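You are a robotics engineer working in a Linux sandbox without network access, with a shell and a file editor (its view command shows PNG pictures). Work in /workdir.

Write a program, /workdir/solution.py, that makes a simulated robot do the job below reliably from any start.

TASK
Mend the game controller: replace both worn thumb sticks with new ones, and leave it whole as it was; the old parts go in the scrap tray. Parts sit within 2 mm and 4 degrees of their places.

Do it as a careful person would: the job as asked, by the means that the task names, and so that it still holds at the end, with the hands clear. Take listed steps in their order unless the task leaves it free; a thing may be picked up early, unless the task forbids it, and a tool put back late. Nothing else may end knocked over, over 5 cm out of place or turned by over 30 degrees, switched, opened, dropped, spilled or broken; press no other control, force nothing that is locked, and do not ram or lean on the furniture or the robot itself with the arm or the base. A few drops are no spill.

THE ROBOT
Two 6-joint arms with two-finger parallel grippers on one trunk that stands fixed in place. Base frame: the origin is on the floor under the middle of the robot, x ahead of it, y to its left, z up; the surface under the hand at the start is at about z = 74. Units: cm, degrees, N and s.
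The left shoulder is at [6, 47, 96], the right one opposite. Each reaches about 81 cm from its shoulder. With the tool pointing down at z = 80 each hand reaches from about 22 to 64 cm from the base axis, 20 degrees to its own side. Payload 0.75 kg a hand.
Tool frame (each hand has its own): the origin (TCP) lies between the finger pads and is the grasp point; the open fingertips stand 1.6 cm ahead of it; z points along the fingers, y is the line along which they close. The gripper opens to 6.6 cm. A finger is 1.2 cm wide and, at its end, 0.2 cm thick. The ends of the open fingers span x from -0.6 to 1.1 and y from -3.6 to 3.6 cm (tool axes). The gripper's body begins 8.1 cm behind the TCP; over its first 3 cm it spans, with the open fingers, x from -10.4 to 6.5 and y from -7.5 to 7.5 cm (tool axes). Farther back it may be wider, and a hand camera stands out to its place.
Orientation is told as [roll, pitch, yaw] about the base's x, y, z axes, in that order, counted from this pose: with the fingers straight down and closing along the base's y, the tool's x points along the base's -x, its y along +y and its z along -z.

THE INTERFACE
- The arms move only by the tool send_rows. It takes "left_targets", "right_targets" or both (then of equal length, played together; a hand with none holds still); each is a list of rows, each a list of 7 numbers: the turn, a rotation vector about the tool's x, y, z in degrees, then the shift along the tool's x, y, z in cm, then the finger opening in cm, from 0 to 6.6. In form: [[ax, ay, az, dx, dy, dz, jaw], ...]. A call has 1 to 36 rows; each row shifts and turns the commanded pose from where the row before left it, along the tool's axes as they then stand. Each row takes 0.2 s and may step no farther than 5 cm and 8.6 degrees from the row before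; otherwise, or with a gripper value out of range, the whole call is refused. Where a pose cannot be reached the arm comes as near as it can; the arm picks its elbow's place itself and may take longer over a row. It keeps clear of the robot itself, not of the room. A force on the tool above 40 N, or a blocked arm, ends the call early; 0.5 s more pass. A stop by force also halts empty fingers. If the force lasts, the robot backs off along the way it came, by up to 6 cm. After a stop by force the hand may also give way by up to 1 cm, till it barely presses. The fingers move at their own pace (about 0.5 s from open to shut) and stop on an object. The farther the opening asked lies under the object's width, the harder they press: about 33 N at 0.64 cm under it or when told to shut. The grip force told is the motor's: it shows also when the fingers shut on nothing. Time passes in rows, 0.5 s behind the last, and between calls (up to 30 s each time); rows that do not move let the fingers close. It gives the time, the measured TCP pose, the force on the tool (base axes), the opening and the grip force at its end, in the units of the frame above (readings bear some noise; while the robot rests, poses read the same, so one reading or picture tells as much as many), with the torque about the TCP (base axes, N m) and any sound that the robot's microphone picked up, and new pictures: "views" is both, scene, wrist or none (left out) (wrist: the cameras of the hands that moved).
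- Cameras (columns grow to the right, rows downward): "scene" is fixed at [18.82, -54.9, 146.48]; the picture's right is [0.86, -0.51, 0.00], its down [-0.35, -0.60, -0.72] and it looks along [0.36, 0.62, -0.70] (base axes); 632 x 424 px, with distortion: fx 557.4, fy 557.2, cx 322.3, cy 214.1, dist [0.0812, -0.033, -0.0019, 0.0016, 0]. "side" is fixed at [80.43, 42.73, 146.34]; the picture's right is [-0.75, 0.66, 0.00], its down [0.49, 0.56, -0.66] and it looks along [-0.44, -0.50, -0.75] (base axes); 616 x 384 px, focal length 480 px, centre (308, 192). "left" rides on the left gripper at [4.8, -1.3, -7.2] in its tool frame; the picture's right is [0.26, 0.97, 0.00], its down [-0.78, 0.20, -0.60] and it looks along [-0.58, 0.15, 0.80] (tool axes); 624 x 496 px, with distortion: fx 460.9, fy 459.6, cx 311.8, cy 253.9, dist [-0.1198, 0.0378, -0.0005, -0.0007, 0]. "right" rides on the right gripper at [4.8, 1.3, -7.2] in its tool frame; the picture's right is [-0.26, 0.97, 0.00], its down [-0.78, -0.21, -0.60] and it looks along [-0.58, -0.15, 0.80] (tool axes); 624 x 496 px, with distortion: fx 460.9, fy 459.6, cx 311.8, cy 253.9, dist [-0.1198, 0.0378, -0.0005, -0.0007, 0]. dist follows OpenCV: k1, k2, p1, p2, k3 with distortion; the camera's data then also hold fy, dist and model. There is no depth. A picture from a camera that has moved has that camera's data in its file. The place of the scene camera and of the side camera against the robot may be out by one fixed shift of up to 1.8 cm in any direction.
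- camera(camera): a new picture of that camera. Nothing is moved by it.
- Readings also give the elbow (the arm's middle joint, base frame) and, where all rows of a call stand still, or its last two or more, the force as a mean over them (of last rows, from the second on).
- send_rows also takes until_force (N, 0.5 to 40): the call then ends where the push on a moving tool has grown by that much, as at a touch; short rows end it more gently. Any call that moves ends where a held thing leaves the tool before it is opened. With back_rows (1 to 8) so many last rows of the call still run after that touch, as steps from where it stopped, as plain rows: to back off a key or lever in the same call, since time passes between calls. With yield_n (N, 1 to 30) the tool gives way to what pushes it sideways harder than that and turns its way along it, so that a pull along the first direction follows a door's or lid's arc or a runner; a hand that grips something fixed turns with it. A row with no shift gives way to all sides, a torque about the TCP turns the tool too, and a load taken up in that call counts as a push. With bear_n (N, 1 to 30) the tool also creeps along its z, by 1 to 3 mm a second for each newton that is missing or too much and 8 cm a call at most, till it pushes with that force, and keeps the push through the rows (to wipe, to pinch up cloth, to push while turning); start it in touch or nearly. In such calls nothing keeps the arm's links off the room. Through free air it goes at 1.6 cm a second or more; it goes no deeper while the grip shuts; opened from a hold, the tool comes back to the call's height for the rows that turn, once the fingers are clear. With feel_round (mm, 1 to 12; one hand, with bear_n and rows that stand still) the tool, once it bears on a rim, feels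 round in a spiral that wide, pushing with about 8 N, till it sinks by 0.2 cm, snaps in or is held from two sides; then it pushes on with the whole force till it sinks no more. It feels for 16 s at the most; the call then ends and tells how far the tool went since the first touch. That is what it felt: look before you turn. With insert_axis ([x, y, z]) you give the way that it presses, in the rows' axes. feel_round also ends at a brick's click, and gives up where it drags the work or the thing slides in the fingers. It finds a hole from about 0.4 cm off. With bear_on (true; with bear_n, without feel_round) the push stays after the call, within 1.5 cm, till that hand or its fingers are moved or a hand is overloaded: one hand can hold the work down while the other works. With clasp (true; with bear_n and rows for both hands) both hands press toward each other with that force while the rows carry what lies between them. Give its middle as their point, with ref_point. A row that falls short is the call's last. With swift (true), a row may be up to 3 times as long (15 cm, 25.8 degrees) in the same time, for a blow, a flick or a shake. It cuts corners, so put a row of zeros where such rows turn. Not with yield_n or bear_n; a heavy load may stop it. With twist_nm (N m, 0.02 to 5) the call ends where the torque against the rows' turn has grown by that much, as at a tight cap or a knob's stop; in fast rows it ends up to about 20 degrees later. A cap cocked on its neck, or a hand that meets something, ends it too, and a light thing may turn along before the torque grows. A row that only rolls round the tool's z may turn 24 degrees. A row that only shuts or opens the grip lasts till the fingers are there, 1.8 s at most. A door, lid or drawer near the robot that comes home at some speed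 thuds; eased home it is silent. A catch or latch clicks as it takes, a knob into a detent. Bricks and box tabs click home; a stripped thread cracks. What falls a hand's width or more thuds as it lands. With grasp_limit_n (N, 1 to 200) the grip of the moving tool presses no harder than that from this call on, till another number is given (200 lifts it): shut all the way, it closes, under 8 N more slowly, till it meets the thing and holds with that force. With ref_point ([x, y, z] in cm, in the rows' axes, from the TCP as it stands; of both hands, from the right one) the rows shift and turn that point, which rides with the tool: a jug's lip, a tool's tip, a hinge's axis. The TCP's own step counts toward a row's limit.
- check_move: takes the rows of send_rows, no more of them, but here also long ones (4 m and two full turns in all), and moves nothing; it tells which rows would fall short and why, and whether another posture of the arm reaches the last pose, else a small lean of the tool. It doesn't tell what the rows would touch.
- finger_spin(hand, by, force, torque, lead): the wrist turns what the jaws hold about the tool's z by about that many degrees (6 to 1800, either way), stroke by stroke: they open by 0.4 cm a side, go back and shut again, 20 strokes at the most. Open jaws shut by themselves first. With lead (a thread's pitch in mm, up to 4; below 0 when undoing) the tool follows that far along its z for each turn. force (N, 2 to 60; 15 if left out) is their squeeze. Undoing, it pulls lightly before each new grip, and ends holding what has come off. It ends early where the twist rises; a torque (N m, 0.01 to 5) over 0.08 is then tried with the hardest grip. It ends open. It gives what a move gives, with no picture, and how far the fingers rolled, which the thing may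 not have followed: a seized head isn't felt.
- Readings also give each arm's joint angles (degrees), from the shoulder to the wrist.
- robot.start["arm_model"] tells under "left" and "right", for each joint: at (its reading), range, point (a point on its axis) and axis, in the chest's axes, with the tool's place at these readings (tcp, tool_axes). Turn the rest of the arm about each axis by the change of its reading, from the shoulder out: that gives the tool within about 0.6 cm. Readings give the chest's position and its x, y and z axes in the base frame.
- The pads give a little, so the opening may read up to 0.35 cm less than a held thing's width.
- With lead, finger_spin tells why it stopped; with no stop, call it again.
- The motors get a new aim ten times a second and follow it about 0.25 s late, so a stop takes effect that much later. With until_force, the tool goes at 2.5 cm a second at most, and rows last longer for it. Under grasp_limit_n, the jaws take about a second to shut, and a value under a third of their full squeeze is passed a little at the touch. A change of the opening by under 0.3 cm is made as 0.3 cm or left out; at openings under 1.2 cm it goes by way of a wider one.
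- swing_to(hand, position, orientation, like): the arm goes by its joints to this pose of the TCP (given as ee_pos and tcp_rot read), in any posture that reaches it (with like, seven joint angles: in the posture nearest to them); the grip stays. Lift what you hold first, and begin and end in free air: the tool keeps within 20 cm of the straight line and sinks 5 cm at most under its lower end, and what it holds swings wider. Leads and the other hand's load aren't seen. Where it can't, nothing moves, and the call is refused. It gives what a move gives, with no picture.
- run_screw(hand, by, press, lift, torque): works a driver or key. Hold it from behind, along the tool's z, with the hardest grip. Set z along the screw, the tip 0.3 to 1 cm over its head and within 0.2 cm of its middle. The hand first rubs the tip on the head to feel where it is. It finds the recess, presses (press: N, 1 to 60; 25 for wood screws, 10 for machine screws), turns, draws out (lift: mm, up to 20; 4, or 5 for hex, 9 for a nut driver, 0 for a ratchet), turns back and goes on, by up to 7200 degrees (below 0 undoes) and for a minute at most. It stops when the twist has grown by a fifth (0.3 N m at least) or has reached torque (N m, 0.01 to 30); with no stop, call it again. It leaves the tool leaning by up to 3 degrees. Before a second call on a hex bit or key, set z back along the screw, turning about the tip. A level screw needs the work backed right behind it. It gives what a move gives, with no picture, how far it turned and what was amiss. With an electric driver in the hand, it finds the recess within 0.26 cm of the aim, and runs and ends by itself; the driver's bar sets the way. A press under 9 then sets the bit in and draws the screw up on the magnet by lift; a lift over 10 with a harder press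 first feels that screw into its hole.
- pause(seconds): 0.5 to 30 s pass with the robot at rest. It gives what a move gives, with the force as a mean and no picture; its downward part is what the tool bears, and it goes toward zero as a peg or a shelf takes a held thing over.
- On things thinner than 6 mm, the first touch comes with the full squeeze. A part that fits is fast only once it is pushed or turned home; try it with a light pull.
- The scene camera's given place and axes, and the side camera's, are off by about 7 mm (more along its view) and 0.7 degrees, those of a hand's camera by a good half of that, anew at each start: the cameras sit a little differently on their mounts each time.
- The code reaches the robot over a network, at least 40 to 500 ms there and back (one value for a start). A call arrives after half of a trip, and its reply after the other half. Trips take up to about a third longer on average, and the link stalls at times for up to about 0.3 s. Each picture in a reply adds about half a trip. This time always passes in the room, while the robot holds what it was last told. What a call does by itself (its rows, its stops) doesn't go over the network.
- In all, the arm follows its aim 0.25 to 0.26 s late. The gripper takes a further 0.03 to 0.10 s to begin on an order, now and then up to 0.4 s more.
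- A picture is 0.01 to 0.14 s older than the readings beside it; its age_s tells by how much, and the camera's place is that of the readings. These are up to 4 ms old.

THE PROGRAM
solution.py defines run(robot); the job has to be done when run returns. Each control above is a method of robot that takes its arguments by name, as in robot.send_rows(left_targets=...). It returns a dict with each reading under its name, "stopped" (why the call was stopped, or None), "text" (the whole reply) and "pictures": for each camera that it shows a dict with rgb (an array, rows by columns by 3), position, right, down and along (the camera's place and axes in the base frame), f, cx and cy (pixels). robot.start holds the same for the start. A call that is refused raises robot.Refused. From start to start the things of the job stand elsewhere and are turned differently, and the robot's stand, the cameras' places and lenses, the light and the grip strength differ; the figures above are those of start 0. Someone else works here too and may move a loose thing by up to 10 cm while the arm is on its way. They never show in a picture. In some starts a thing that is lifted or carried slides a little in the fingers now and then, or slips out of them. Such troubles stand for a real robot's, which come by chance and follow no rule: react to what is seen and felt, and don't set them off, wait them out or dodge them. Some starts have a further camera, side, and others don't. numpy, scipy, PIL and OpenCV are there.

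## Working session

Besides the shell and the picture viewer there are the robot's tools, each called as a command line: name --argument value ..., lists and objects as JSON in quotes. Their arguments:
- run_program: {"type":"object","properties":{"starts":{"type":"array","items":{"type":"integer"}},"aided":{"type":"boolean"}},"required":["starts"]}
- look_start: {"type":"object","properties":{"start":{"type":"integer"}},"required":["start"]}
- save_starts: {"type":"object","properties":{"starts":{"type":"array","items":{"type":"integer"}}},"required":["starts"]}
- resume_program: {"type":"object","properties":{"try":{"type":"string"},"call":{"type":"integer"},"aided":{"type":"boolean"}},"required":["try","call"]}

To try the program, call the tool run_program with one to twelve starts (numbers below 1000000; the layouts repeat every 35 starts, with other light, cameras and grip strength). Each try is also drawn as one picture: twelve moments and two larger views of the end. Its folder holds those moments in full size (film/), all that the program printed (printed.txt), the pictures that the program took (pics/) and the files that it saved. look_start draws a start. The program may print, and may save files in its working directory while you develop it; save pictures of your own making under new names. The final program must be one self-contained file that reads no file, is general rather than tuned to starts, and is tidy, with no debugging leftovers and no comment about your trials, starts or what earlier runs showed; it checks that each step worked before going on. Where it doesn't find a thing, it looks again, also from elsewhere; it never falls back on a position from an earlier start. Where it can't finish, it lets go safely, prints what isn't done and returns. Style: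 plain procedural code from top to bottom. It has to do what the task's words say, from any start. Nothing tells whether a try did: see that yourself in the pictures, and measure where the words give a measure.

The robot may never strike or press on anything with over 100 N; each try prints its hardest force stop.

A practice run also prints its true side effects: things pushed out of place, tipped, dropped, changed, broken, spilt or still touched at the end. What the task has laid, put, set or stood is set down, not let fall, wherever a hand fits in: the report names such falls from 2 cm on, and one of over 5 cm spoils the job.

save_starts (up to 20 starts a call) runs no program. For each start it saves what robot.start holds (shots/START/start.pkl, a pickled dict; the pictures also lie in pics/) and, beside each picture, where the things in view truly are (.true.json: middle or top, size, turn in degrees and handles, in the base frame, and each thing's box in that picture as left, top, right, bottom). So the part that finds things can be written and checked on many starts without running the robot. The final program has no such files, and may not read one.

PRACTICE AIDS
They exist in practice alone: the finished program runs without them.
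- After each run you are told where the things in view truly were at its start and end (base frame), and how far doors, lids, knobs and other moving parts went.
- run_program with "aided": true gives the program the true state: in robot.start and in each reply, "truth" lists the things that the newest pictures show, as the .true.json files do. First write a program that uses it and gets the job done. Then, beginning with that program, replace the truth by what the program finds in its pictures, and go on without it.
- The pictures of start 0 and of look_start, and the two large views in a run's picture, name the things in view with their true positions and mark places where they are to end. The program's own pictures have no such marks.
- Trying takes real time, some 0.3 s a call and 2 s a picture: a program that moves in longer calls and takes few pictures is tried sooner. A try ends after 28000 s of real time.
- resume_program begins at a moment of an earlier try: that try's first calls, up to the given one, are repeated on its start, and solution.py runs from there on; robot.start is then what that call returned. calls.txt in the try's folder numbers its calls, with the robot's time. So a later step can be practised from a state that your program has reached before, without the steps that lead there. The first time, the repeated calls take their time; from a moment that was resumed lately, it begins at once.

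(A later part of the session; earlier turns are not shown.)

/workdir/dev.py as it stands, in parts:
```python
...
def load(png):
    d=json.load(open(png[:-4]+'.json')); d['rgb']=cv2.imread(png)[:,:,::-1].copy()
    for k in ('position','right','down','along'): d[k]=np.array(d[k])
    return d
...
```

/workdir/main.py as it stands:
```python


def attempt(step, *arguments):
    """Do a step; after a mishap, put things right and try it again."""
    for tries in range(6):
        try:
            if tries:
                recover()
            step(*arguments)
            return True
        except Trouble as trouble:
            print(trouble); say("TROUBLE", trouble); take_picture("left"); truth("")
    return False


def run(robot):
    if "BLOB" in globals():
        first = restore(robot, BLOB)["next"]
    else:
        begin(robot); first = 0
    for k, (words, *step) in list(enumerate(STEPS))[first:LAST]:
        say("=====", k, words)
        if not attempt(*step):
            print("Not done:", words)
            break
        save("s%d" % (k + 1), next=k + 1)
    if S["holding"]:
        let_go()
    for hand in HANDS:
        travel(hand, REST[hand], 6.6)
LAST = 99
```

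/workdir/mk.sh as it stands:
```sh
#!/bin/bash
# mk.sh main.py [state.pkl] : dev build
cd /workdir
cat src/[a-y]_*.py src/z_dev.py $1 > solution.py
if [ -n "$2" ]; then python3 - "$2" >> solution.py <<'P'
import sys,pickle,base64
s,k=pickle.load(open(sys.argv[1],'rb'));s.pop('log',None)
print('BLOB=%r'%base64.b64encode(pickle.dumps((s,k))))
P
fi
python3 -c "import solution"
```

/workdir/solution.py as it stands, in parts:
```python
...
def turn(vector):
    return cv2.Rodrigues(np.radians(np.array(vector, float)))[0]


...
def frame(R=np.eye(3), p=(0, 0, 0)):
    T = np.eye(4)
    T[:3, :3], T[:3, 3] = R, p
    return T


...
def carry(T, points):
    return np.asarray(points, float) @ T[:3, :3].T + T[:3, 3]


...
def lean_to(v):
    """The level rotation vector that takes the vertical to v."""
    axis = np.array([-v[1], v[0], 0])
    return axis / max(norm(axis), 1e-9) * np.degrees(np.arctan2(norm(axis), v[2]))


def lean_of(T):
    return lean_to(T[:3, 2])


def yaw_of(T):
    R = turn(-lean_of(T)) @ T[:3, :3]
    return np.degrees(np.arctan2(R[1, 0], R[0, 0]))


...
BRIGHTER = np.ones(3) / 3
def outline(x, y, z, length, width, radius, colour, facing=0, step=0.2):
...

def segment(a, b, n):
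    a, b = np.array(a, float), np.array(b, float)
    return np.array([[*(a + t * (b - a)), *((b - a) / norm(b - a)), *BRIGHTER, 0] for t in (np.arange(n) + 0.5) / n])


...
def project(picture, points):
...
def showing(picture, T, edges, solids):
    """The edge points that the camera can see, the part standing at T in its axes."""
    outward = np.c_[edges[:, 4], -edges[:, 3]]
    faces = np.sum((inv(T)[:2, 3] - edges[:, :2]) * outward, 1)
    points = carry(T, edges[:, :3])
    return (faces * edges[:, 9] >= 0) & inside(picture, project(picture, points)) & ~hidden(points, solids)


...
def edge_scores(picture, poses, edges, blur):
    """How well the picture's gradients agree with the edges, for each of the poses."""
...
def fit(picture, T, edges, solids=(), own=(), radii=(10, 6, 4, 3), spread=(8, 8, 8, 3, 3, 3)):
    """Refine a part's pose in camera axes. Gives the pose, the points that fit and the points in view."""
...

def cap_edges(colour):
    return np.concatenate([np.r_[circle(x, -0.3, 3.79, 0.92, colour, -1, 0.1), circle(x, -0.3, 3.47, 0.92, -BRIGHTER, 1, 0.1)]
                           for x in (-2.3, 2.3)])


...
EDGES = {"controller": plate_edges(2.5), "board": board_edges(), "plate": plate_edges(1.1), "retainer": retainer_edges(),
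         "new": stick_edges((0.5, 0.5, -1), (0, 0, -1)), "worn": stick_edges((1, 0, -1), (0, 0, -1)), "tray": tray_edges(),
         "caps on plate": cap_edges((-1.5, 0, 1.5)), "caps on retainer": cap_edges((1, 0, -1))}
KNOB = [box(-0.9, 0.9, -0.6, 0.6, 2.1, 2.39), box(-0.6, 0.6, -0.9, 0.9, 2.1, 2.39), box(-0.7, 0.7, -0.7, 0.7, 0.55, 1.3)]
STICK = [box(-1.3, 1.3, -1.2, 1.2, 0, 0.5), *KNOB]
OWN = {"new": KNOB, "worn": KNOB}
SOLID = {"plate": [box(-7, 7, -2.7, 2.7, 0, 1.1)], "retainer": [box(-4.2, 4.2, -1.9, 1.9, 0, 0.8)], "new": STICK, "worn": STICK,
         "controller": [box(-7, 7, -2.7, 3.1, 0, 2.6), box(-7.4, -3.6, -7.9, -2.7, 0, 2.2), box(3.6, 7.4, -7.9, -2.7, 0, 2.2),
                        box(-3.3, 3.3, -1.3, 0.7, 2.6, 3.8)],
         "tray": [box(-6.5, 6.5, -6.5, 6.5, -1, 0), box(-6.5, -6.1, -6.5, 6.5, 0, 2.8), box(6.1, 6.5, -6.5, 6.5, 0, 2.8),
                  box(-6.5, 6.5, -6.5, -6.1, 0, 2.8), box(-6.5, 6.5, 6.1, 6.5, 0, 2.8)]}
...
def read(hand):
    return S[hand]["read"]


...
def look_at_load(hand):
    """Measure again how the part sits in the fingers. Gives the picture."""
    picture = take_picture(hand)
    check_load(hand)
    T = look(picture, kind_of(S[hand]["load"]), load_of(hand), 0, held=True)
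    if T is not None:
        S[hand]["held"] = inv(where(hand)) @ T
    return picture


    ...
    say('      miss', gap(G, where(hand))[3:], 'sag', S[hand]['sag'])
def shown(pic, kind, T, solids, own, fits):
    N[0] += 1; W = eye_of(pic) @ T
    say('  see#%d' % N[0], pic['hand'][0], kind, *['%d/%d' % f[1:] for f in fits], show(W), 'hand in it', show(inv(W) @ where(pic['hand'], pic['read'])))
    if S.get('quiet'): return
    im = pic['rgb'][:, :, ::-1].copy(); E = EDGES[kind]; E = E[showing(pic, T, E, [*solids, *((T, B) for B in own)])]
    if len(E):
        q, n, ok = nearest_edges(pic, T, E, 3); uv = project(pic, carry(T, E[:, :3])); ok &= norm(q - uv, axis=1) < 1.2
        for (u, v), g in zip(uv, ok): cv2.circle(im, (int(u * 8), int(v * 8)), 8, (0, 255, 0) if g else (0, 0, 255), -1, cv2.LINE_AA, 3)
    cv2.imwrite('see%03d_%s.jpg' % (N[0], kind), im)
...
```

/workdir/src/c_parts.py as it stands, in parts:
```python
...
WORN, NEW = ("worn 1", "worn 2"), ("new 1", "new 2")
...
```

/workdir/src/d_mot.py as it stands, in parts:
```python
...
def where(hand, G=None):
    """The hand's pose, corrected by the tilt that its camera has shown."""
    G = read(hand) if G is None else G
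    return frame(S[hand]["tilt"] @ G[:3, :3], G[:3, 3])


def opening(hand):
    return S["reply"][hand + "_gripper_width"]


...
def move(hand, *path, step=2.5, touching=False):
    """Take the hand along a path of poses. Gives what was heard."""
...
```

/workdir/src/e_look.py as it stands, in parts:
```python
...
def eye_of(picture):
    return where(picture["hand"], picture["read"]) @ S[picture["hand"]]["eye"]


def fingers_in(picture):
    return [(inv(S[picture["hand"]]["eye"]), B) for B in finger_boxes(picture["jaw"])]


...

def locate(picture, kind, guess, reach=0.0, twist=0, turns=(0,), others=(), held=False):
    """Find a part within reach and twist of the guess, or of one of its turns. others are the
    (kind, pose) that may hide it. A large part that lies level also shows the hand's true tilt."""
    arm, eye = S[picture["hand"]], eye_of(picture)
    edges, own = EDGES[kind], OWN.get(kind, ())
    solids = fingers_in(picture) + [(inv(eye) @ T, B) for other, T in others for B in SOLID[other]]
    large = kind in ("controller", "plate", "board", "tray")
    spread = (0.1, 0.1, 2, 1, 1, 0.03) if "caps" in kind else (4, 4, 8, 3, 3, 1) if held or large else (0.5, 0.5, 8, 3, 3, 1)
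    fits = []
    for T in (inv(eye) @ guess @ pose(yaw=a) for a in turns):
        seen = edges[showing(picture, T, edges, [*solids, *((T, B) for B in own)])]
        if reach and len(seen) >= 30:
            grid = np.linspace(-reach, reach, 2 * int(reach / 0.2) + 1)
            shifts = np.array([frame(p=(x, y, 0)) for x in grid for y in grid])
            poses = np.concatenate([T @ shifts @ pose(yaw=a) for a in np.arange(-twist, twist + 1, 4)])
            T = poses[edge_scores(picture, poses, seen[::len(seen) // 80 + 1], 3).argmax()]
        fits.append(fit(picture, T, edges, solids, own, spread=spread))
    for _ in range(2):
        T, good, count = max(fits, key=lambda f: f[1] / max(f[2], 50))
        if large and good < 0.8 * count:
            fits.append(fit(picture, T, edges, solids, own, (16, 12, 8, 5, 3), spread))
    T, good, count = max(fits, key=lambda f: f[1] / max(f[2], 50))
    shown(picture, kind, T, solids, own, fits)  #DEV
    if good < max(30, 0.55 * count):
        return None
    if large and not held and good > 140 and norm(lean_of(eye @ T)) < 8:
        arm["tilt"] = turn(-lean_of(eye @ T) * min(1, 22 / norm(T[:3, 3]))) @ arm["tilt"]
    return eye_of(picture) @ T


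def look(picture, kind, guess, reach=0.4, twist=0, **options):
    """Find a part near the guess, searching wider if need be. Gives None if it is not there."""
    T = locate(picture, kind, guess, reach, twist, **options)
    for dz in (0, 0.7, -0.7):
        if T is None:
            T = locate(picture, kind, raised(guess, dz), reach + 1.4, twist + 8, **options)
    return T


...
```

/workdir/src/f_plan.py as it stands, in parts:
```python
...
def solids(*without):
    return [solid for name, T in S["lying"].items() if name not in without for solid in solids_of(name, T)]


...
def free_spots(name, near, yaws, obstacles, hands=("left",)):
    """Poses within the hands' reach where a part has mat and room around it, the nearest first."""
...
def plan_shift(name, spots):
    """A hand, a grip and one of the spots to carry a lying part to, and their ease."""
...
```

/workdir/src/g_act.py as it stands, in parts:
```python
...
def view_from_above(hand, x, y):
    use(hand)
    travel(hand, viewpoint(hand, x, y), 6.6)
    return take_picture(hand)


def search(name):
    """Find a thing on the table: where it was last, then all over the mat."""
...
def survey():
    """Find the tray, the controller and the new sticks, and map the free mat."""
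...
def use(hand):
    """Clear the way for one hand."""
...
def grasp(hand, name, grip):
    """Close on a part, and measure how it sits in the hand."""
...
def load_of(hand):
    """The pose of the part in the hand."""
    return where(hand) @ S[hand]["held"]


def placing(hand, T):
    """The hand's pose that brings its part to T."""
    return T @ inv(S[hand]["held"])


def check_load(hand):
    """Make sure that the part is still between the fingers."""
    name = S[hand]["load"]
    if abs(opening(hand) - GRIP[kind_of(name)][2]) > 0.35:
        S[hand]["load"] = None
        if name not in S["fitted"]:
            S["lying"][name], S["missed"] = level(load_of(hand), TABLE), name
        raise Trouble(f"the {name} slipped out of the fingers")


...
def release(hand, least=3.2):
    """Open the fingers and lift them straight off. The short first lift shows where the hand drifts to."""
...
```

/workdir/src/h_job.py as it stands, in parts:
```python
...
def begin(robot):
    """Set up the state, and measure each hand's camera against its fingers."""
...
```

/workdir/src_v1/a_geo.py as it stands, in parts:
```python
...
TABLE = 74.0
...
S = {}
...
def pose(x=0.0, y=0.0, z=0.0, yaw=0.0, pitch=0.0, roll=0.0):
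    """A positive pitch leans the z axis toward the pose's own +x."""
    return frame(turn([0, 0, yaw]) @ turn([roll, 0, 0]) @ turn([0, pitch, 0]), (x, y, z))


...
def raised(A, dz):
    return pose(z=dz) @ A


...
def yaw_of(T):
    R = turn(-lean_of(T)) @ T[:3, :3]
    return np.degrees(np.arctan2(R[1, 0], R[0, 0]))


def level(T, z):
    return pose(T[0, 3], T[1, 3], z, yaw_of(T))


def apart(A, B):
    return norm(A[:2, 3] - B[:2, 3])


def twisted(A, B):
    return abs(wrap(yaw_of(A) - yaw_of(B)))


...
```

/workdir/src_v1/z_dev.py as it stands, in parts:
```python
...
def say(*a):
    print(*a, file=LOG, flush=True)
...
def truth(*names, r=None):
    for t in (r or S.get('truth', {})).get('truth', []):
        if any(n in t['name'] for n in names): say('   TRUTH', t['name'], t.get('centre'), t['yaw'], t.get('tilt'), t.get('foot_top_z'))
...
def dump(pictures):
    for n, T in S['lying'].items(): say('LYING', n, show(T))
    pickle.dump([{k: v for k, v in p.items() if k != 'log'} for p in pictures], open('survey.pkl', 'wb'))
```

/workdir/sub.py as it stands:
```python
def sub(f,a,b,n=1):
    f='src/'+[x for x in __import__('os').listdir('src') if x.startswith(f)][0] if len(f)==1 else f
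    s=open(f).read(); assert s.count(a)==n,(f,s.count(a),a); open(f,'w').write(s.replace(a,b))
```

```bash
cd /workdir && cat >> src/z_dev.py <<'E'
class Proxy:
    def __init__(s, robot): s.r = robot; s.open = None; s.start = robot.start
    def __getattr__(s, k): return getattr(s.r, k)
    def send_rows(s, **k):
        if s.open:
            rows = k.get('left_targets') or k.get('right_targets')
            for row in rows[-3:]: row[6] = s.open
            s.open = None
        return s.r.send_rows(**k)
_send, _carry_over = send, carry_over
def send(hand, aims, **o):
    """emulated drop: the jaws are opened for the last rows of a shortened move"""
    k = S.get('drop_in')
    if k is not None and S[hand]['load']:
        S['drop_in'] = k - len(aims) + 1
        if S['drop_in'] < 0:
            S['drop_in'] = None; S['robot'].open = min(6.6, opening(hand) + 1.6)
            say('EMULATED DROP', S[hand]['load'], 'row', k, 'of', len(aims))
            _send(hand, (aims + aims[-1:] * 3)[:k + 3]); _send(hand, [raised(S[hand]['aim'], 3)] * 2); S[hand]['lost'] = True
            return ' stopped'
    return _send(hand, aims, **o)
def carry_over(hand, target):
    name = S[hand]['load']; key = (S.get('step'), name)
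    if S.get('drops') and key not in S.setdefault('dropped', []) and S['drops'](key):
        S['dropped'].append(key)
        S['drop_in'] = int(RNG.uniform(2, 5 + max(apart(load_of(hand), target) / 2, twisted(load_of(hand), target) / 6)))
    _carry_over(hand, target); S['drop_in'] = None
RNG = np.random.default_rng()
E
cat > m3.py <<'E'


def run(robot):
    begin(Proxy(robot)); survey(); S['quiet'] = 1
    for i in range(14):
        for name in NEW:
            if name not in S['lying']: continue
            S['step'] = i; S['drops'] = lambda k: True
            T = S['lying'][name]
            spots = (G for G in free_spots(name, pose(45, 18, TABLE), [yaw_of(T), yaw_of(T) + 60], solids(name)) if apart(G, T) > 10)
            (hand, grip, spot), v = plan_shift(name, spots)
            try:
                use(hand); grasp(hand, name, grip)
                h = [1.5, 3.8, 4.8][i % 3]
                move(hand, raised(where(hand), h), step=0.8); S['drop_in'] = 3
                move(hand, placing(hand, raised(level(spot, S['lying'][name][2, 3]), h)), step=2); check_load(hand)
            except Trouble as t:
                say('TROUBLE', t, 'height', h)
                release(hand); p = view_from_above(hand, *S['lying'][name][:2, 3]); truth('new')
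                pickle.dump(({k: v for k, v in p.items() if k != 'log'}, eye_of(p), S['truth']['truth']), open('fall_%d_%s.pkl' % (i, name[-1]), 'wb'))
                try: search(name)
                except Trouble: say('LOST', name); del S['lying'][name]
E
./mk.sh m3.py
```

```text
(no output)
```

run_program --starts '[124,121]' --aided true

```text
start 124: the program ran to its end; ended at 997 s after 460 calls; force stops 0; side effects: none; picture: runs/036_start124/film.png
truly, at the start (base frame, cm): game controller middle [44.9, 17.4, 75.1], turned -84.0 degrees; new thumb stick middle [34.6, 10.7, 75.3], turned 54.0 degrees; new thumb stick middle [30.1, 21.2, 75.3], turned -5.0 degrees; stick retainer middle [47.0, 17.7, 75.7], turned -84.0 degrees; controller faceplate middle [47.3, 17.7, 76.1], turned -84.0 degrees; worn thumb stick middle [46.7, 20.0, 76.6], turned -84.0 degrees; worn thumb stick middle [47.2, 15.4, 76.6], turned -84.0 degrees; scrap top [43.8, -7.0, 74.4], turned -90.0 degrees; scrap tray middle [43.8, -7.0, 75.4], turned -90.0 degrees; controller leaflet middle [68.0, 18.1, 87.3], turned -75.0 degrees; phone back shell middle [46.0, 56.0, 75.5], turned -90.0 degrees; flat battery middle [36.8, 56.0, 75.4], turned -90.0 degrees; large parts rest middle [36.8, 56.0, 74.9], turned -90.0 degrees; cloth tray middle [36.8, -30.0, 75.1], turned -90.0 degrees
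truly, at the end (base frame, cm): game controller middle [45.7, 17.6, 75.1], turned -86.0 degrees; new thumb stick middle [40.9, 17.3, 75.3], turned -28.0 degrees; new thumb stick middle [53.9, 24.0, 75.1], turned -38.0 degrees; stick retainer middle [47.8, 17.8, 75.7], turned -86.0 degrees; controller faceplate middle [48.1, 17.8, 76.1], turned -86.0 degrees; worn thumb stick middle [47.7, 20.1, 76.6], turned -86.0 degrees; worn thumb stick middle [48.0, 15.5, 76.6], turned -86.0 degrees; scrap top [43.8, -7.0, 74.4], turned -90.0 degrees; cloth tray middle [36.8, -30.0, 75.1], turned -90.0 degrees; controller leaflet middle [68.0, 18.1, 87.3], turned -75.0 degrees; phone back shell middle [46.0, 56.0, 75.5], turned -90.0 degrees; flat battery middle [36.8, 56.0, 75.4], turned -90.0 degrees; large parts rest middle [36.8, 56.0, 74.9], turned -90.0 degrees; scrap tray middle [43.8, -7.0, 75.4], turned -90.0 degrees; phone leaflet middle [64.7, 76.5, 87.3], turned -90.0 degrees

start 121: the program crashed; ended at 68 s after 27 calls; force stops 0; side effects: none; picture: runs/036_start121/film.png
truly, at the start (base frame, cm): game controller middle [36.2, 24.3, 75.1], turned -80.0 degrees; new thumb stick middle [43.1, 11.8, 75.3], turned -132.0 degrees; new thumb stick middle [48.8, 7.1, 75.3], turned -125.0 degrees; stick retainer middle [38.3, 24.7, 75.7], turned -80.0 degrees; controller faceplate middle [38.6, 24.7, 76.1], turned -80.0 degrees; worn thumb stick middle [37.9, 26.9, 76.6], turned -80.0 degrees; worn thumb stick middle [38.7, 22.4, 76.6], turned -80.0 degrees; scrap top [53.8, -12.0, 74.4], turned -90.0 degrees; scrap tray middle [53.8, -12.0, 75.4], turned -90.0 degrees; phone frame middle [37.6, 51.0, 75.4], turned -90.0 degrees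; flat battery middle [46.8, 51.0, 75.4], turned -90.0 degrees; large parts rest middle [46.8, 51.0, 74.9], turned -90.0 degrees; phone back shell middle [56.0, 51.0, 75.5], turned -90.0 degrees; cloth tray middle [46.8, -35.0, 75.1], turned -90.0 degrees
truly, at the end (base frame, cm): game controller middle [36.2, 24.3, 75.1], turned -80.0 degrees; new thumb stick middle [43.1, 11.8, 75.3], turned -132.0 degrees; new thumb stick middle [47.4, 16.9, 75.3], turned -117.0 degrees; stick retainer middle [38.3, 24.7, 75.7], turned -80.0 degrees; controller faceplate middle [38.6, 24.7, 76.1], turned -80.0 degrees; worn thumb stick middle [37.9, 26.9, 76.6], turned -80.0 degrees; worn thumb stick middle [38.7, 22.4, 76.6], turned -80.0 degrees; scrap top [53.8, -12.0, 74.4], turned -90.0 degrees; scrap tray middle [53.8, -12.0, 75.4], turned -90.0 degrees; cloth tray middle [46.8, -35.0, 75.1], turned -90.0 degrees; controller leaflet middle [78.4, 10.2, 87.3], turned -77.0 degrees; flat battery middle [46.8, 51.0, 75.4], turned -90.0 degrees; large parts rest middle [46.8, 51.0, 74.9], turned -90.0 degrees; phone back shell middle [56.0, 51.0, 75.5], turned -90.0 degrees; phone frame middle [37.6, 51.0, 75.4], turned -90.0 degrees
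Traceback (most recent call last):
  File "solution.py", line 1464, in run
    use(hand); grasp(hand, name, grip)
               ~~~~~^^^^^^^^^^^^^^^^^^
  File "solution.py", line 960, in grasp
    T = find(hand, name, guess, 1.6, 4)
  File "solution.py", line 868, in find
    raise Trouble(f"the {name} is not where it was")
<run_path>.Trouble: the new 1 is not where it was

During handling of the above exception, another exception occurred:

Traceback (most recent call last):
  File "solution.py", line 1469, in run
    say('TROUBLE', t, 'height', h)
                                ^
UnboundLocalError: cannot access local variable 'h' where it is not associated with a value
```

```bash
cd /workdir && grep "TROUBLE\|TRUTH\|LOST" runs/036_start124/log.txt | cut -c1-120 | sed 's/TRUTH new thumb stick//; s/TROUBLE the//; s/slipped out of the fingers//' | tr '\n' ' ' | sed 's/ new/\nnew/g'; ls runs/036_start124/*.pkl
```

```text
new 1  height 1.5     [38.0, 11.9, 75.3] 80.0 0 [74.0, 76.5]     [30.1, 21.2, 75.3] -5.0 0 [74.0, 76.5] 
new 2  height 1.5     [38.0, 11.9, 75.3] 80.0 0 [74.0, 76.5]     [42.0, 20.8, 75.3] -14.0 0 [74.0, 76.5] 
new 1  height 3.8     [43.5, 14.0, 77.6] 78.0 14 [76.0, 79.2]     [42.0, 20.8, 75.3] -14.0 0 [74.0, 76.5]  left hand does not get to its part height 3.8     [44.8, 13.5, 77.6] 80.0 12 [76.1, 79.1]     [42.0, 20.6, 75.3] -13.0 0 [74.0, 76.5] 
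new 1 is not where it was height 3.8     [44.8, 13.5, 77.6] 80.0 12 [76.1, 79.1]     [42.0, 20.6, 75.3] -13.0 0 [74.0, 76.5] 
new 2 was not gripped height 3.8     [41.2, 17.5, 75.3] -26.0 180 [74.0, 76.5]     [42.0, 20.5, 75.3] -13.0 0 [74.0, 76.5] 
new 1 is not where it was height 3.8     [41.2, 17.5, 75.3] -26.0 180 [74.0, 76.5]     [42.0, 20.5, 75.3] -13.0 0 [74.0, 76.5] 
new 2 was not gripped height 3.8     [41.2, 17.4, 75.3] -24.0 180 [74.0, 76.5]     [42.0, 20.5, 75.3] -13.0 0 [74.0, 76.5] 
new 1 is turned otherwise than it seemed height 3.8     [41.2, 17.4, 75.3] -24.0 180 [74.0, 76.5]     [42.0, 20.5, 75.3] -13.0 0 [74.0, 76.5] 
new 2 was not gripped height 3.8     [41.2, 17.4, 75.3] -23.0 180 [74.0, 76.5]     [42.0, 20.5, 75.3] -13.0 0 [74.0, 76.5] 
new 1 is turned otherwise than it seemed height 3.8     [41.2, 17.4, 75.3] -23.0 180 [74.0, 76.5]     [42.0, 20.5, 75.3] -13.0 0 [74.0, 76.5] 
new 2 was not gripped height 3.8     [41.2, 17.3, 75.3] -24.0 180 [74.0, 76.5]     [42.0, 20.5, 75.3] -13.0 0 [74.0, 76.5] 
new 1 was not gripped height 3.8     [41.2, 17.3, 75.3] -24.0 180 [74.0, 76.5]     [42.0, 20.5, 75.3] -13.0 0 [74.0, 76.5] 
new 2 was not gripped height 3.8     [41.2, 17.3, 75.3] -23.0 180 [74.0, 76.5]     [42.0, 20.5, 75.3] -13.0 0 [74.0, 76.5] 
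new 1 was not gripped height 3.8     [41.2, 17.3, 75.3] -23.0 180 [74.0, 76.5]     [42.0, 20.5, 75.3] -13.0 0 [74.0, 76.5] 
new 2 was not gripped height 3.8     [41.1, 17.3, 75.3] -24.0 180 [74.0, 76.5]     [42.0, 20.5, 75.3] -13.0 0 [74.0, 76.5] 
new 1 was not gripped height 3.8     [41.1, 17.3, 75.3] -24.0 180 [74.0, 76.5]     [42.0, 20.5, 75.3] -13.0 0 [74.0, 76.5] 
new 2  height 4.8     [40.9, 17.3, 75.3] -28.0 180 [74.0, 76.5]     [53.9, 24.0, 75.1] -38.0 100 [73.7, 76.5] 
new 1 was not gripped height 4.8     [40.9, 17.3, 75.3] -28.0 180 [74.0, 76.5]     [53.9, 24.0, 75.1] -38.0 100 [73.7, 76.5] 
new 2 is not where it was height 4.8     [40.9, 17.3, 75.3] -28.0 180 [74.0, 76.5]     [53.9, 24.0, 75.1] -38.0 100 [73.7, 76.5] 
new 1 was not gripped height 4.8     [40.9, 17.3, 75.3] -28.0 180 [74.0, 76.5]     [53.9, 24.0, 75.1] -38.0 100 [73.7, 76.5] 
new 2 is not where it was height 4.8     [40.9, 17.3, 75.3] -28.0 180 [74.0, 76.5]     [53.9, 24.0, 75.1] -38.0 100 [73.7, 76.5] 
new 1 was not gripped height 4.8     [40.9, 17.3, 75.3] -28.0 180 [74.0, 76.5]     [53.9, 24.0, 75.1] -38.0 100 [73.7, 76.5] 
new 2 is not where it was height 4.8     [40.9, 17.3, 75.3] -28.0 180 [74.0, 76.5]     [53.9, 24.0, 75.1] -38.0 100 [73.7, 76.5] 
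new 1 was not gripped height 4.8     [40.9, 17.3, 75.3] -28.0 180 [74.0, 76.5]     [53.9, 24.0, 75.1] -38.0 100 [73.7, 76.5] 
new 2 is not where it was height 4.8     [40.9, 17.3, 75.3] -28.0 180 [74.0, 76.5]     [53.9, 24.0, 75.1] -38.0 100 [73.7, 76.5] 
new 1 was not gripped height 4.8     [40.9, 17.3, 75.3] -28.0 180 [74.0, 76.5]     [53.9, 24.0, 75.1] -38.0 100 [73.7, 76.5] 
new 2 is not where it was height 4.8     [40.9, 17.3, 75.3] -28.0 180 [74.0, 76.5]     [53.9, 24.0, 75.1] -38.0 100 [73.7, 76.5] runs/036_start124/fall_0_1.pkl
runs/036_start124/fall_0_2.pkl
runs/036_start124/fall_10_1.pkl
runs/036_start124/fall_10_2.pkl
runs/036_start124/fall_11_1.pkl
runs/036_start124/fall_11_2.pkl
runs/036_start124/fall_12_1.pkl
runs/036_start124/fall_12_2.pkl
runs/036_start124/fall_13_1.pkl
runs/036_start124/fall_13_2.pkl
runs/036_start124/fall_1_1.pkl
runs/036_start124/fall_1_2.pkl
runs/036_start124/fall_2_1.pkl
runs/036_start124/fall_2_2.pkl
runs/036_start124/fall_3_1.pkl
runs/036_start124/fall_3_2.pkl
runs/036_start124/fall_4_1.pkl
runs/036_start124/fall_4_2.pkl
runs/036_start124/fall_5_1.pkl
runs/036_start124/fall_5_2.pkl
runs/036_start124/fall_6_1.pkl
runs/036_start124/fall_6_2.pkl
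runs/036_start124/fall_7_1.pkl
runs/036_start124/fall_7_2.pkl
runs/036_start124/fall_8_1.pkl
runs/036_start124/fall_8_2.pkl
runs/036_start124/fall_9_1.pkl
runs/036_start124/fall_9_2.pkl
runs/036_start124/survey.pkl
```

```bash
cd /workdir && python3 - <<'E'
import cv2,numpy as np,pickle,glob
from solution import *
ims=[]
for f,xy in (('fall_1_1',(43.5,14,77.6)),('fall_5_1',(41.2,17.4,75.3)),('fall_10_2',(53.9,24,75.1))):
    p,eye,tr=pickle.load(open('runs/036_start124/%s.pkl'%f,'rb'))
    u,v=project(p,carry(inv(eye),xy)).astype(int)
    ims.append(cv2.resize(p['rgb'][v-60:v+60,u-60:u+60,::-1],(416,416),interpolation=cv2.INTER_CUBIC))
fs=sorted(glob.glob('runs/036_start124/pics/*left.png'));print(len(fs),fs[-8:])
big=[cv2.imread(f) for f in fs[-8:]]
cv2.imwrite('v/a.png',np.vstack([np.hstack(ims),np.hstack([big[-3],big[-7]])]))
E
```

```text
135 ['runs/036_start124/pics/486_left.png', 'runs/036_start124/pics/494_left.png', 'runs/036_start124/pics/497_left.png', 'runs/036_start124/pics/500_left.png', 'runs/036_start124/pics/506_left.png', 'runs/036_start124/pics/508_left.png', 'runs/036_start124/pics/510_left.png', 'runs/036_start124/pics/512_left.png']
```

View /workdir/v/a.png

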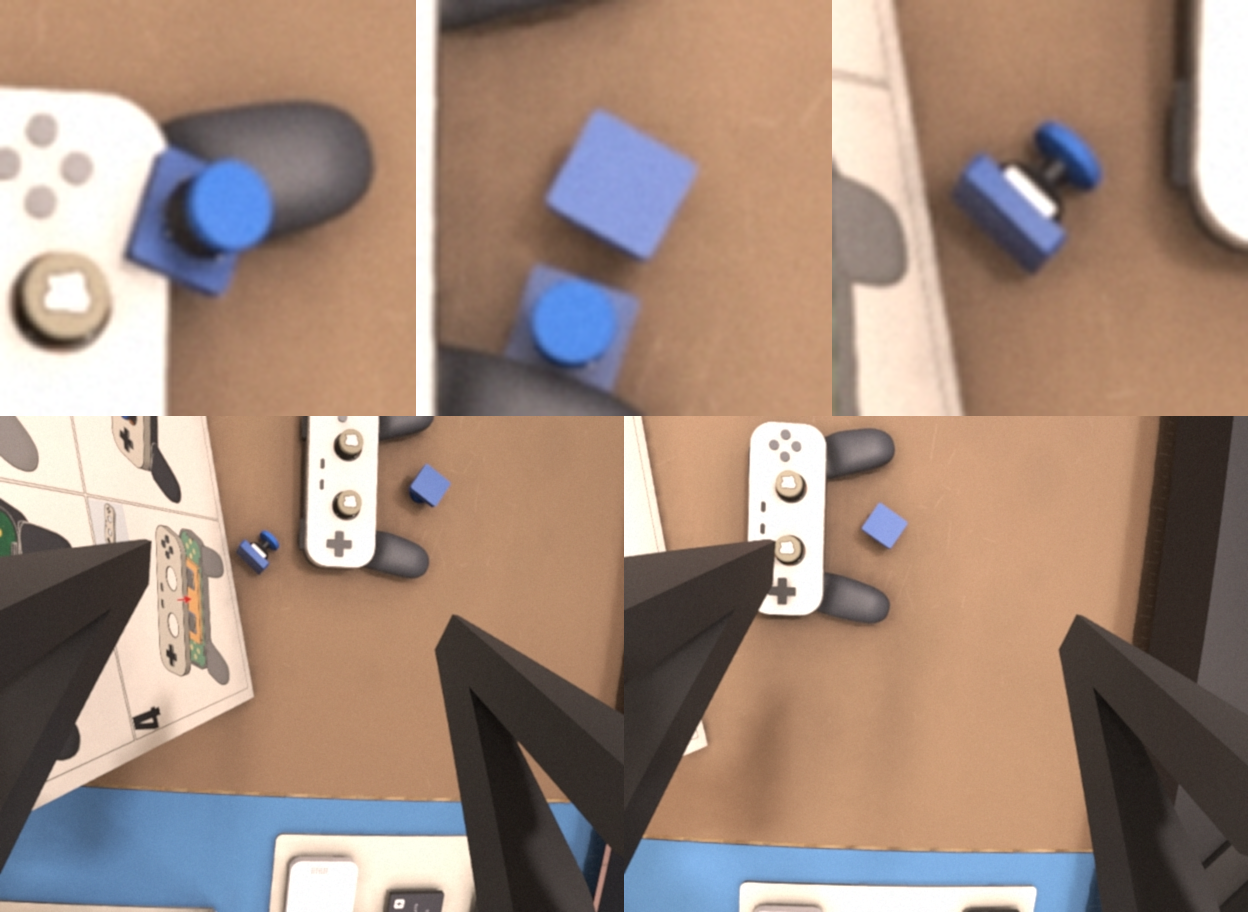

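```bash
cd /workdir && cp -r src src_v2
python3 - <<'E'
from sub import sub
sub('a','''def yaw_of(T):''','''def tilt_of(T):
    return norm(lean_of(T))


def yaw_of(T):''')
sub('c','''def cap_edges(colour):''','''def silhouette(eye, colour):
    """A stick's outline as seen from the eye: that of its base, its knob and its cap."""
    layers = [[(0, 2.61, 2.41, 0.22), (0.5, 2.61, 2.41, 0.22)], [(0.5, 1.7, 1.7, 0.85), (1.1, 1.7, 1.7, 0.85), (1.5, 0.8, 0.8, 0.4)],
              [(2.07, 1.84, 1.84, 0.92), (2.39, 1.84, 1.84, 0.92)]]
    across = turn(lean_to(eye - (0, 0, 1)))[:, :2]
    pieces = [np.concatenate([outline(0, 0, *layer, colour, step=0.1)[:, :3] for layer in piece]) for piece in layers]
    hulls = [piece[cv2.convexHull(np.float32(piece @ across), returnPoints=False)[:, 0]] for piece in pieces]
    rows = np.concatenate([segment(a, b, int(norm((b - a) @ across) / 0.15) + 1, colour)
                           for hull in hulls for a, b in zip(hull, np.roll(hull, -1, 0))])
    return rows[[all(cv2.pointPolygonTest(np.float32(hull @ across), p, True) < 0.02 for hull in hulls) for p in rows[:, :3] @ across]]


def cap_edges(colour):''')
sub('b','''def segment(a, b, n):
    a, b = np.array(a, float), np.array(b, float)
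    return np.array([[*(a + t * (b - a)), *((b - a) / norm(b - a)), *BRIGHTER, 0] for''','''def segment(a, b, n, colour=BRIGHTER):
    a, b = np.array(a, float), np.array(b, float)
    return np.array([[*(a + t * (b - a)), *((b - a) / norm(b - a)), *colour, 0] for''')
s=open('src/e_look.py').read()
a=s.index('def locate(');b=s.index('def look(')
s=s[:a]+'''def match(picture, kind, guess, reach, twist, others, spread):
    """Fit a part within reach and twist of the guess. Gives a score up to 1, the points that fit, and the pose."""
    to_eye = inv(eye_of(picture))
    T, edges, own = to_eye @ guess, EDGES[kind], OWN.get(kind, ())
    toppled = tilt_of(guess) > 50
    if toppled:
        edges, own = silhouette(inv(T)[:3, 3], edges[0, 6:9]), ()
    solids = fingers_in(picture) + [(to_eye @ G, B) for other, G in others for B in SOLID[other]]
    seen = edges[showing(picture, T, edges, [*solids, *((T, B) for B in own)])]
    if reach and len(seen) >= 30:
        grid = np.linspace(-reach, reach, 2 * int(reach / 0.2) + 1)
        places = np.stack(np.meshgrid(grid, grid, 0), -1).reshape(-1, 3) + guess[:3, 3]
        for other, G in others:
            places = places[(norm(places[:, :2] - G[:2, 3], axis=1) > 2.2) | (other != kind)]
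        poses = np.repeat([[frame(turn([0, 0, a]) @ guess[:3, :3]) for a in np.arange(-twist, twist + 1, 4)]], len(places), 0)
        poses[:, :, :3, 3] = places[:, None]
        poses = to_eye @ poses.reshape(-1, 4, 4)
        T = poses[edge_scores(picture, poses, seen[::len(seen) // 80 + 1], 3).argmax()]
    fits = [fit(picture, T, edges, solids, own, spread=spread)]
    while kind in LARGE and len(fits) < 3 and fits[-1][1] < 0.8 * fits[-1][2]:
        fits.append(fit(picture, fits[-1][0], edges, solids, own, (16, 12, 8, 5, 3), spread))
    T, good, count = max(fits, key=lambda f: f[1] / max(f[2], 50))
    shown(picture, kind, edges, T, solids, own, fits, spread)  #DEV
    return good / max(count, 50) * (0.9 if toppled else 1), good, eye_of(picture) @ T


def locate(picture, kind, guess, reach=0.0, twist=0, turns=(0,), others=(), askew=0):
    """Find a part near the guess, or one of its turns. others are the (kind, pose) that may hide it, askew is how
    far from level it may be. The controller and the tray, lying level, also show the hand's true tilt."""
    lean = askew or (4 if kind in LARGE else 0.5)
    spread = (0.1, 0.1, 2, 1, 1, 0.03) if "caps" in kind else (lean, lean, 8, 3, 3, 1)
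    score, good, T = max((match(picture, kind, guess @ pose(yaw=a), reach, twist, others, spread) for a in turns), key=lambda m: m[0])
    if score < 0.55:
        return None
    if kind in ("controller", "board", "tray") and not askew and good > 140 and tilt_of(T) < 8:
        arm, before = S[picture["hand"]], inv(eye_of(picture)) @ T
        arm["tilt"] = turn(-lean_of(T) * min(1, 22 / norm(before[:3, 3]))) @ arm["tilt"]
        T = eye_of(picture) @ before
    return T


def fallen_part(picture, kind, guess, others):
    """A part that has fallen near the guess, however it has come to lie."""
    if kind in ("new", "worn"):
        attitudes = [pose(z=z, yaw=a) for z in (0, 2) for a in range(0, 90, 15)]
        attitudes += [pose(z=2, yaw=a, pitch=25) @ pose(yaw=b) for a in range(0, 360, 60) for b in (0, 30, 60)]
        attitudes += [pose(z=1.2, yaw=a, pitch=100) for a in range(0, 360, 15)]
        attitudes += [pose(z=2.4, yaw=a, pitch=180) for a in range(0, 90, 15)]
    else:
        attitudes = [pose(z=z, yaw=a) for z in (0, 2, 4) for a in range(-48, 49, 8)]
    score, _, T = max((match(picture, kind, guess @ A, 7, 0, others, (15, 15, 15, 3, 3, 1)) for A in attitudes), key=lambda m: m[0])
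    return T if score > 0.7 else None


'''+s[b:]
open('src/e_look.py','w').write(s)
sub('c','''KNOB = [''','''LARGE = ("controller", "plate", "board", "tray")
KNOB = [''')
sub('g','held=True)','askew=4)')
sub('z','''def shown(pic, kind, T, solids, own, fits):
''','''def shown(pic, kind, E, T, solids, own, fits, spread):
    if spread[2] == 15 and not S.get('verbose'): return
''')
sub('z',"E = EDGES[kind]; E = E[showing","E = E[showing")
E
./mk.sh main.py; cat > t24.py <<'E'
import pickle,time,sys,os
from solution import *
import solution
def setup(p,eye):
    S.update(left=dict(tilt=np.eye(3),eye=inv(p['read'])@eye),right=dict(tilt=np.eye(3),eye=inv(p['read'])@eye))
for f,xy,av in (('fall_1_1',(45,12),(42,20.8)),('fall_5_1',(43,15),(42,20.5)),('fall_10_2',(51,22),None),('fall_0_1',(40,10),None),('fall_0_2',(39,22),None),('fall_11_1',(42,19),None),('fall_11_2',(52,21),None)):
    p,eye,tr=pickle.load(open('runs/036_start124/%s.pkl'%f,'rb'));setup(p,eye)
    log=[];m=solution.match
    def mm(*a):
        r=m(*a);log.append(r);return r
    solution.match=mm
    t=time.time();T=fallen_part(p,'new',pose(*xy,TABLE),[('new',pose(*av,TABLE))] if av else [])
    solution.match=m
    print(f,'%.1fs'%(time.time()-t),[(t['centre'],t['tilt']) for t in tr if 'new' in t['name']])
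    for lo,hi in ((0,50),(50,140),(140,181)):
        c=sorted([r for r in log if lo<=tilt_of(r[2])<hi],key=lambda r:-r[0])[:2]
        for r in c: print('    %.2f %d'%r[:2],carry(r[2],(0,0,1.2)),'tilt %.0f'%tilt_of(r[2]))
E
python3 t24.py
```

```text
fall_1_1 13.5s [([43.5, 14.0, 77.6], 14), ([42.0, 20.8, 75.3], 0)]
    0.95 162 [43.55 14.13 77.78] tilt 13
    0.95 160 [43.55 14.13 77.77] tilt 13
    0.59 90 [43.01 13.84 74.96] tilt 90
    0.59 90 [43.06 13.89 75.22] tilt 89
    0.56 97 [46.36 15.18 71.69] tilt 171
    0.54 94 [46.4  15.33 72.58] tilt 171
fall_5_1 12.4s [([41.2, 17.4, 75.3], 180), ([42.0, 20.5, 75.3], 0)]
    0.80 148 [41.5  17.32 78.48] tilt 6
    0.80 148 [41.5  17.34 78.6 ] tilt 6
    0.44 68 [41.45 17.37 77.7 ] tilt 95
    0.43 67 [41.3  17.4  77.62] tilt 82
    0.56 98 [48.75 13.55 72.17] tilt 169
    0.54 95 [48.78 13.57 72.29] tilt 166
fall_10_2 13.4s [([40.9, 17.3, 75.3], 180), ([53.9, 24.0, 75.1], 100)]
    0.68 112 [53.89 23.27 75.72] tilt 8
    0.59 99 [54.1  23.58 76.85] tilt 18
    0.74 119 [54.12 23.68 77.04] tilt 68
    0.65 102 [54.14 23.88 77.46] tilt 94
    0.62 109 [46.71 18.68 71.92] tilt 177
    0.59 103 [46.7  18.62 71.8 ] tilt 172
fall_0_1 13.5s [([38.0, 11.9, 75.3], 0), ([30.1, 21.2, 75.3], 0)]
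    0.91 157 [38.13 12.19 75.22] tilt 1
    0.91 157 [38.13 12.19 75.22] tilt 1
    0.48 74 [38.24 12.46 75.19] tilt 97
    0.46 71 [38.28 12.35 74.79] tilt 98
    0.63 86 [38.55 12.55 77.18] tilt 149
    0.59 103 [46.61 15.38 72.18] tilt 165
fall_0_2 13.6s [([38.0, 11.9, 75.3], 0), ([42.0, 20.8, 75.3], 0)]
    0.95 177 [41.98 20.24 75.63] tilt 4
    0.95 176 [41.98 20.21 75.53] tilt 4
    0.46 71 [41.75 19.03 68.65] tilt 126
    0.43 67 [41.9  19.93 73.79] tilt 99
    0.59 104 [46.58 18.82 72.07] tilt 170
    0.59 104 [46.59 18.77 71.87] tilt 171
fall_11_1 13.9s [([40.9, 17.3, 75.3], 180), ([53.9, 24.0, 75.1], 100)]
    0.80 148 [41.05 17.32 78.39] tilt 5
    0.80 148 [41.05 17.34 78.49] tilt 5
    0.44 67 [40.99 17.42 77.62] tilt 103
    0.44 67 [41.02 17.48 77.8 ] tilt 103
    0.52 92 [48.7  13.69 72.46] tilt 167
    0.51 90 [48.68 13.69 72.44] tilt 169
fall_11_2 14.0s [([40.9, 17.3, 75.3], 180), ([53.9, 24.0, 75.1], 100)]
    0.64 115 [54.11 23.53 76.4 ] tilt 18
    0.64 108 [54.12 23.65 77.02] tilt 17
    0.72 129 [54.16 23.59 76.64] tilt 66
    0.72 102 [54.13 23.61 76.03] tilt 99
    0.55 96 [46.73 18.58 72.22] tilt 173
    0.54 95 [46.71 18.56 72.08] tilt 176
```

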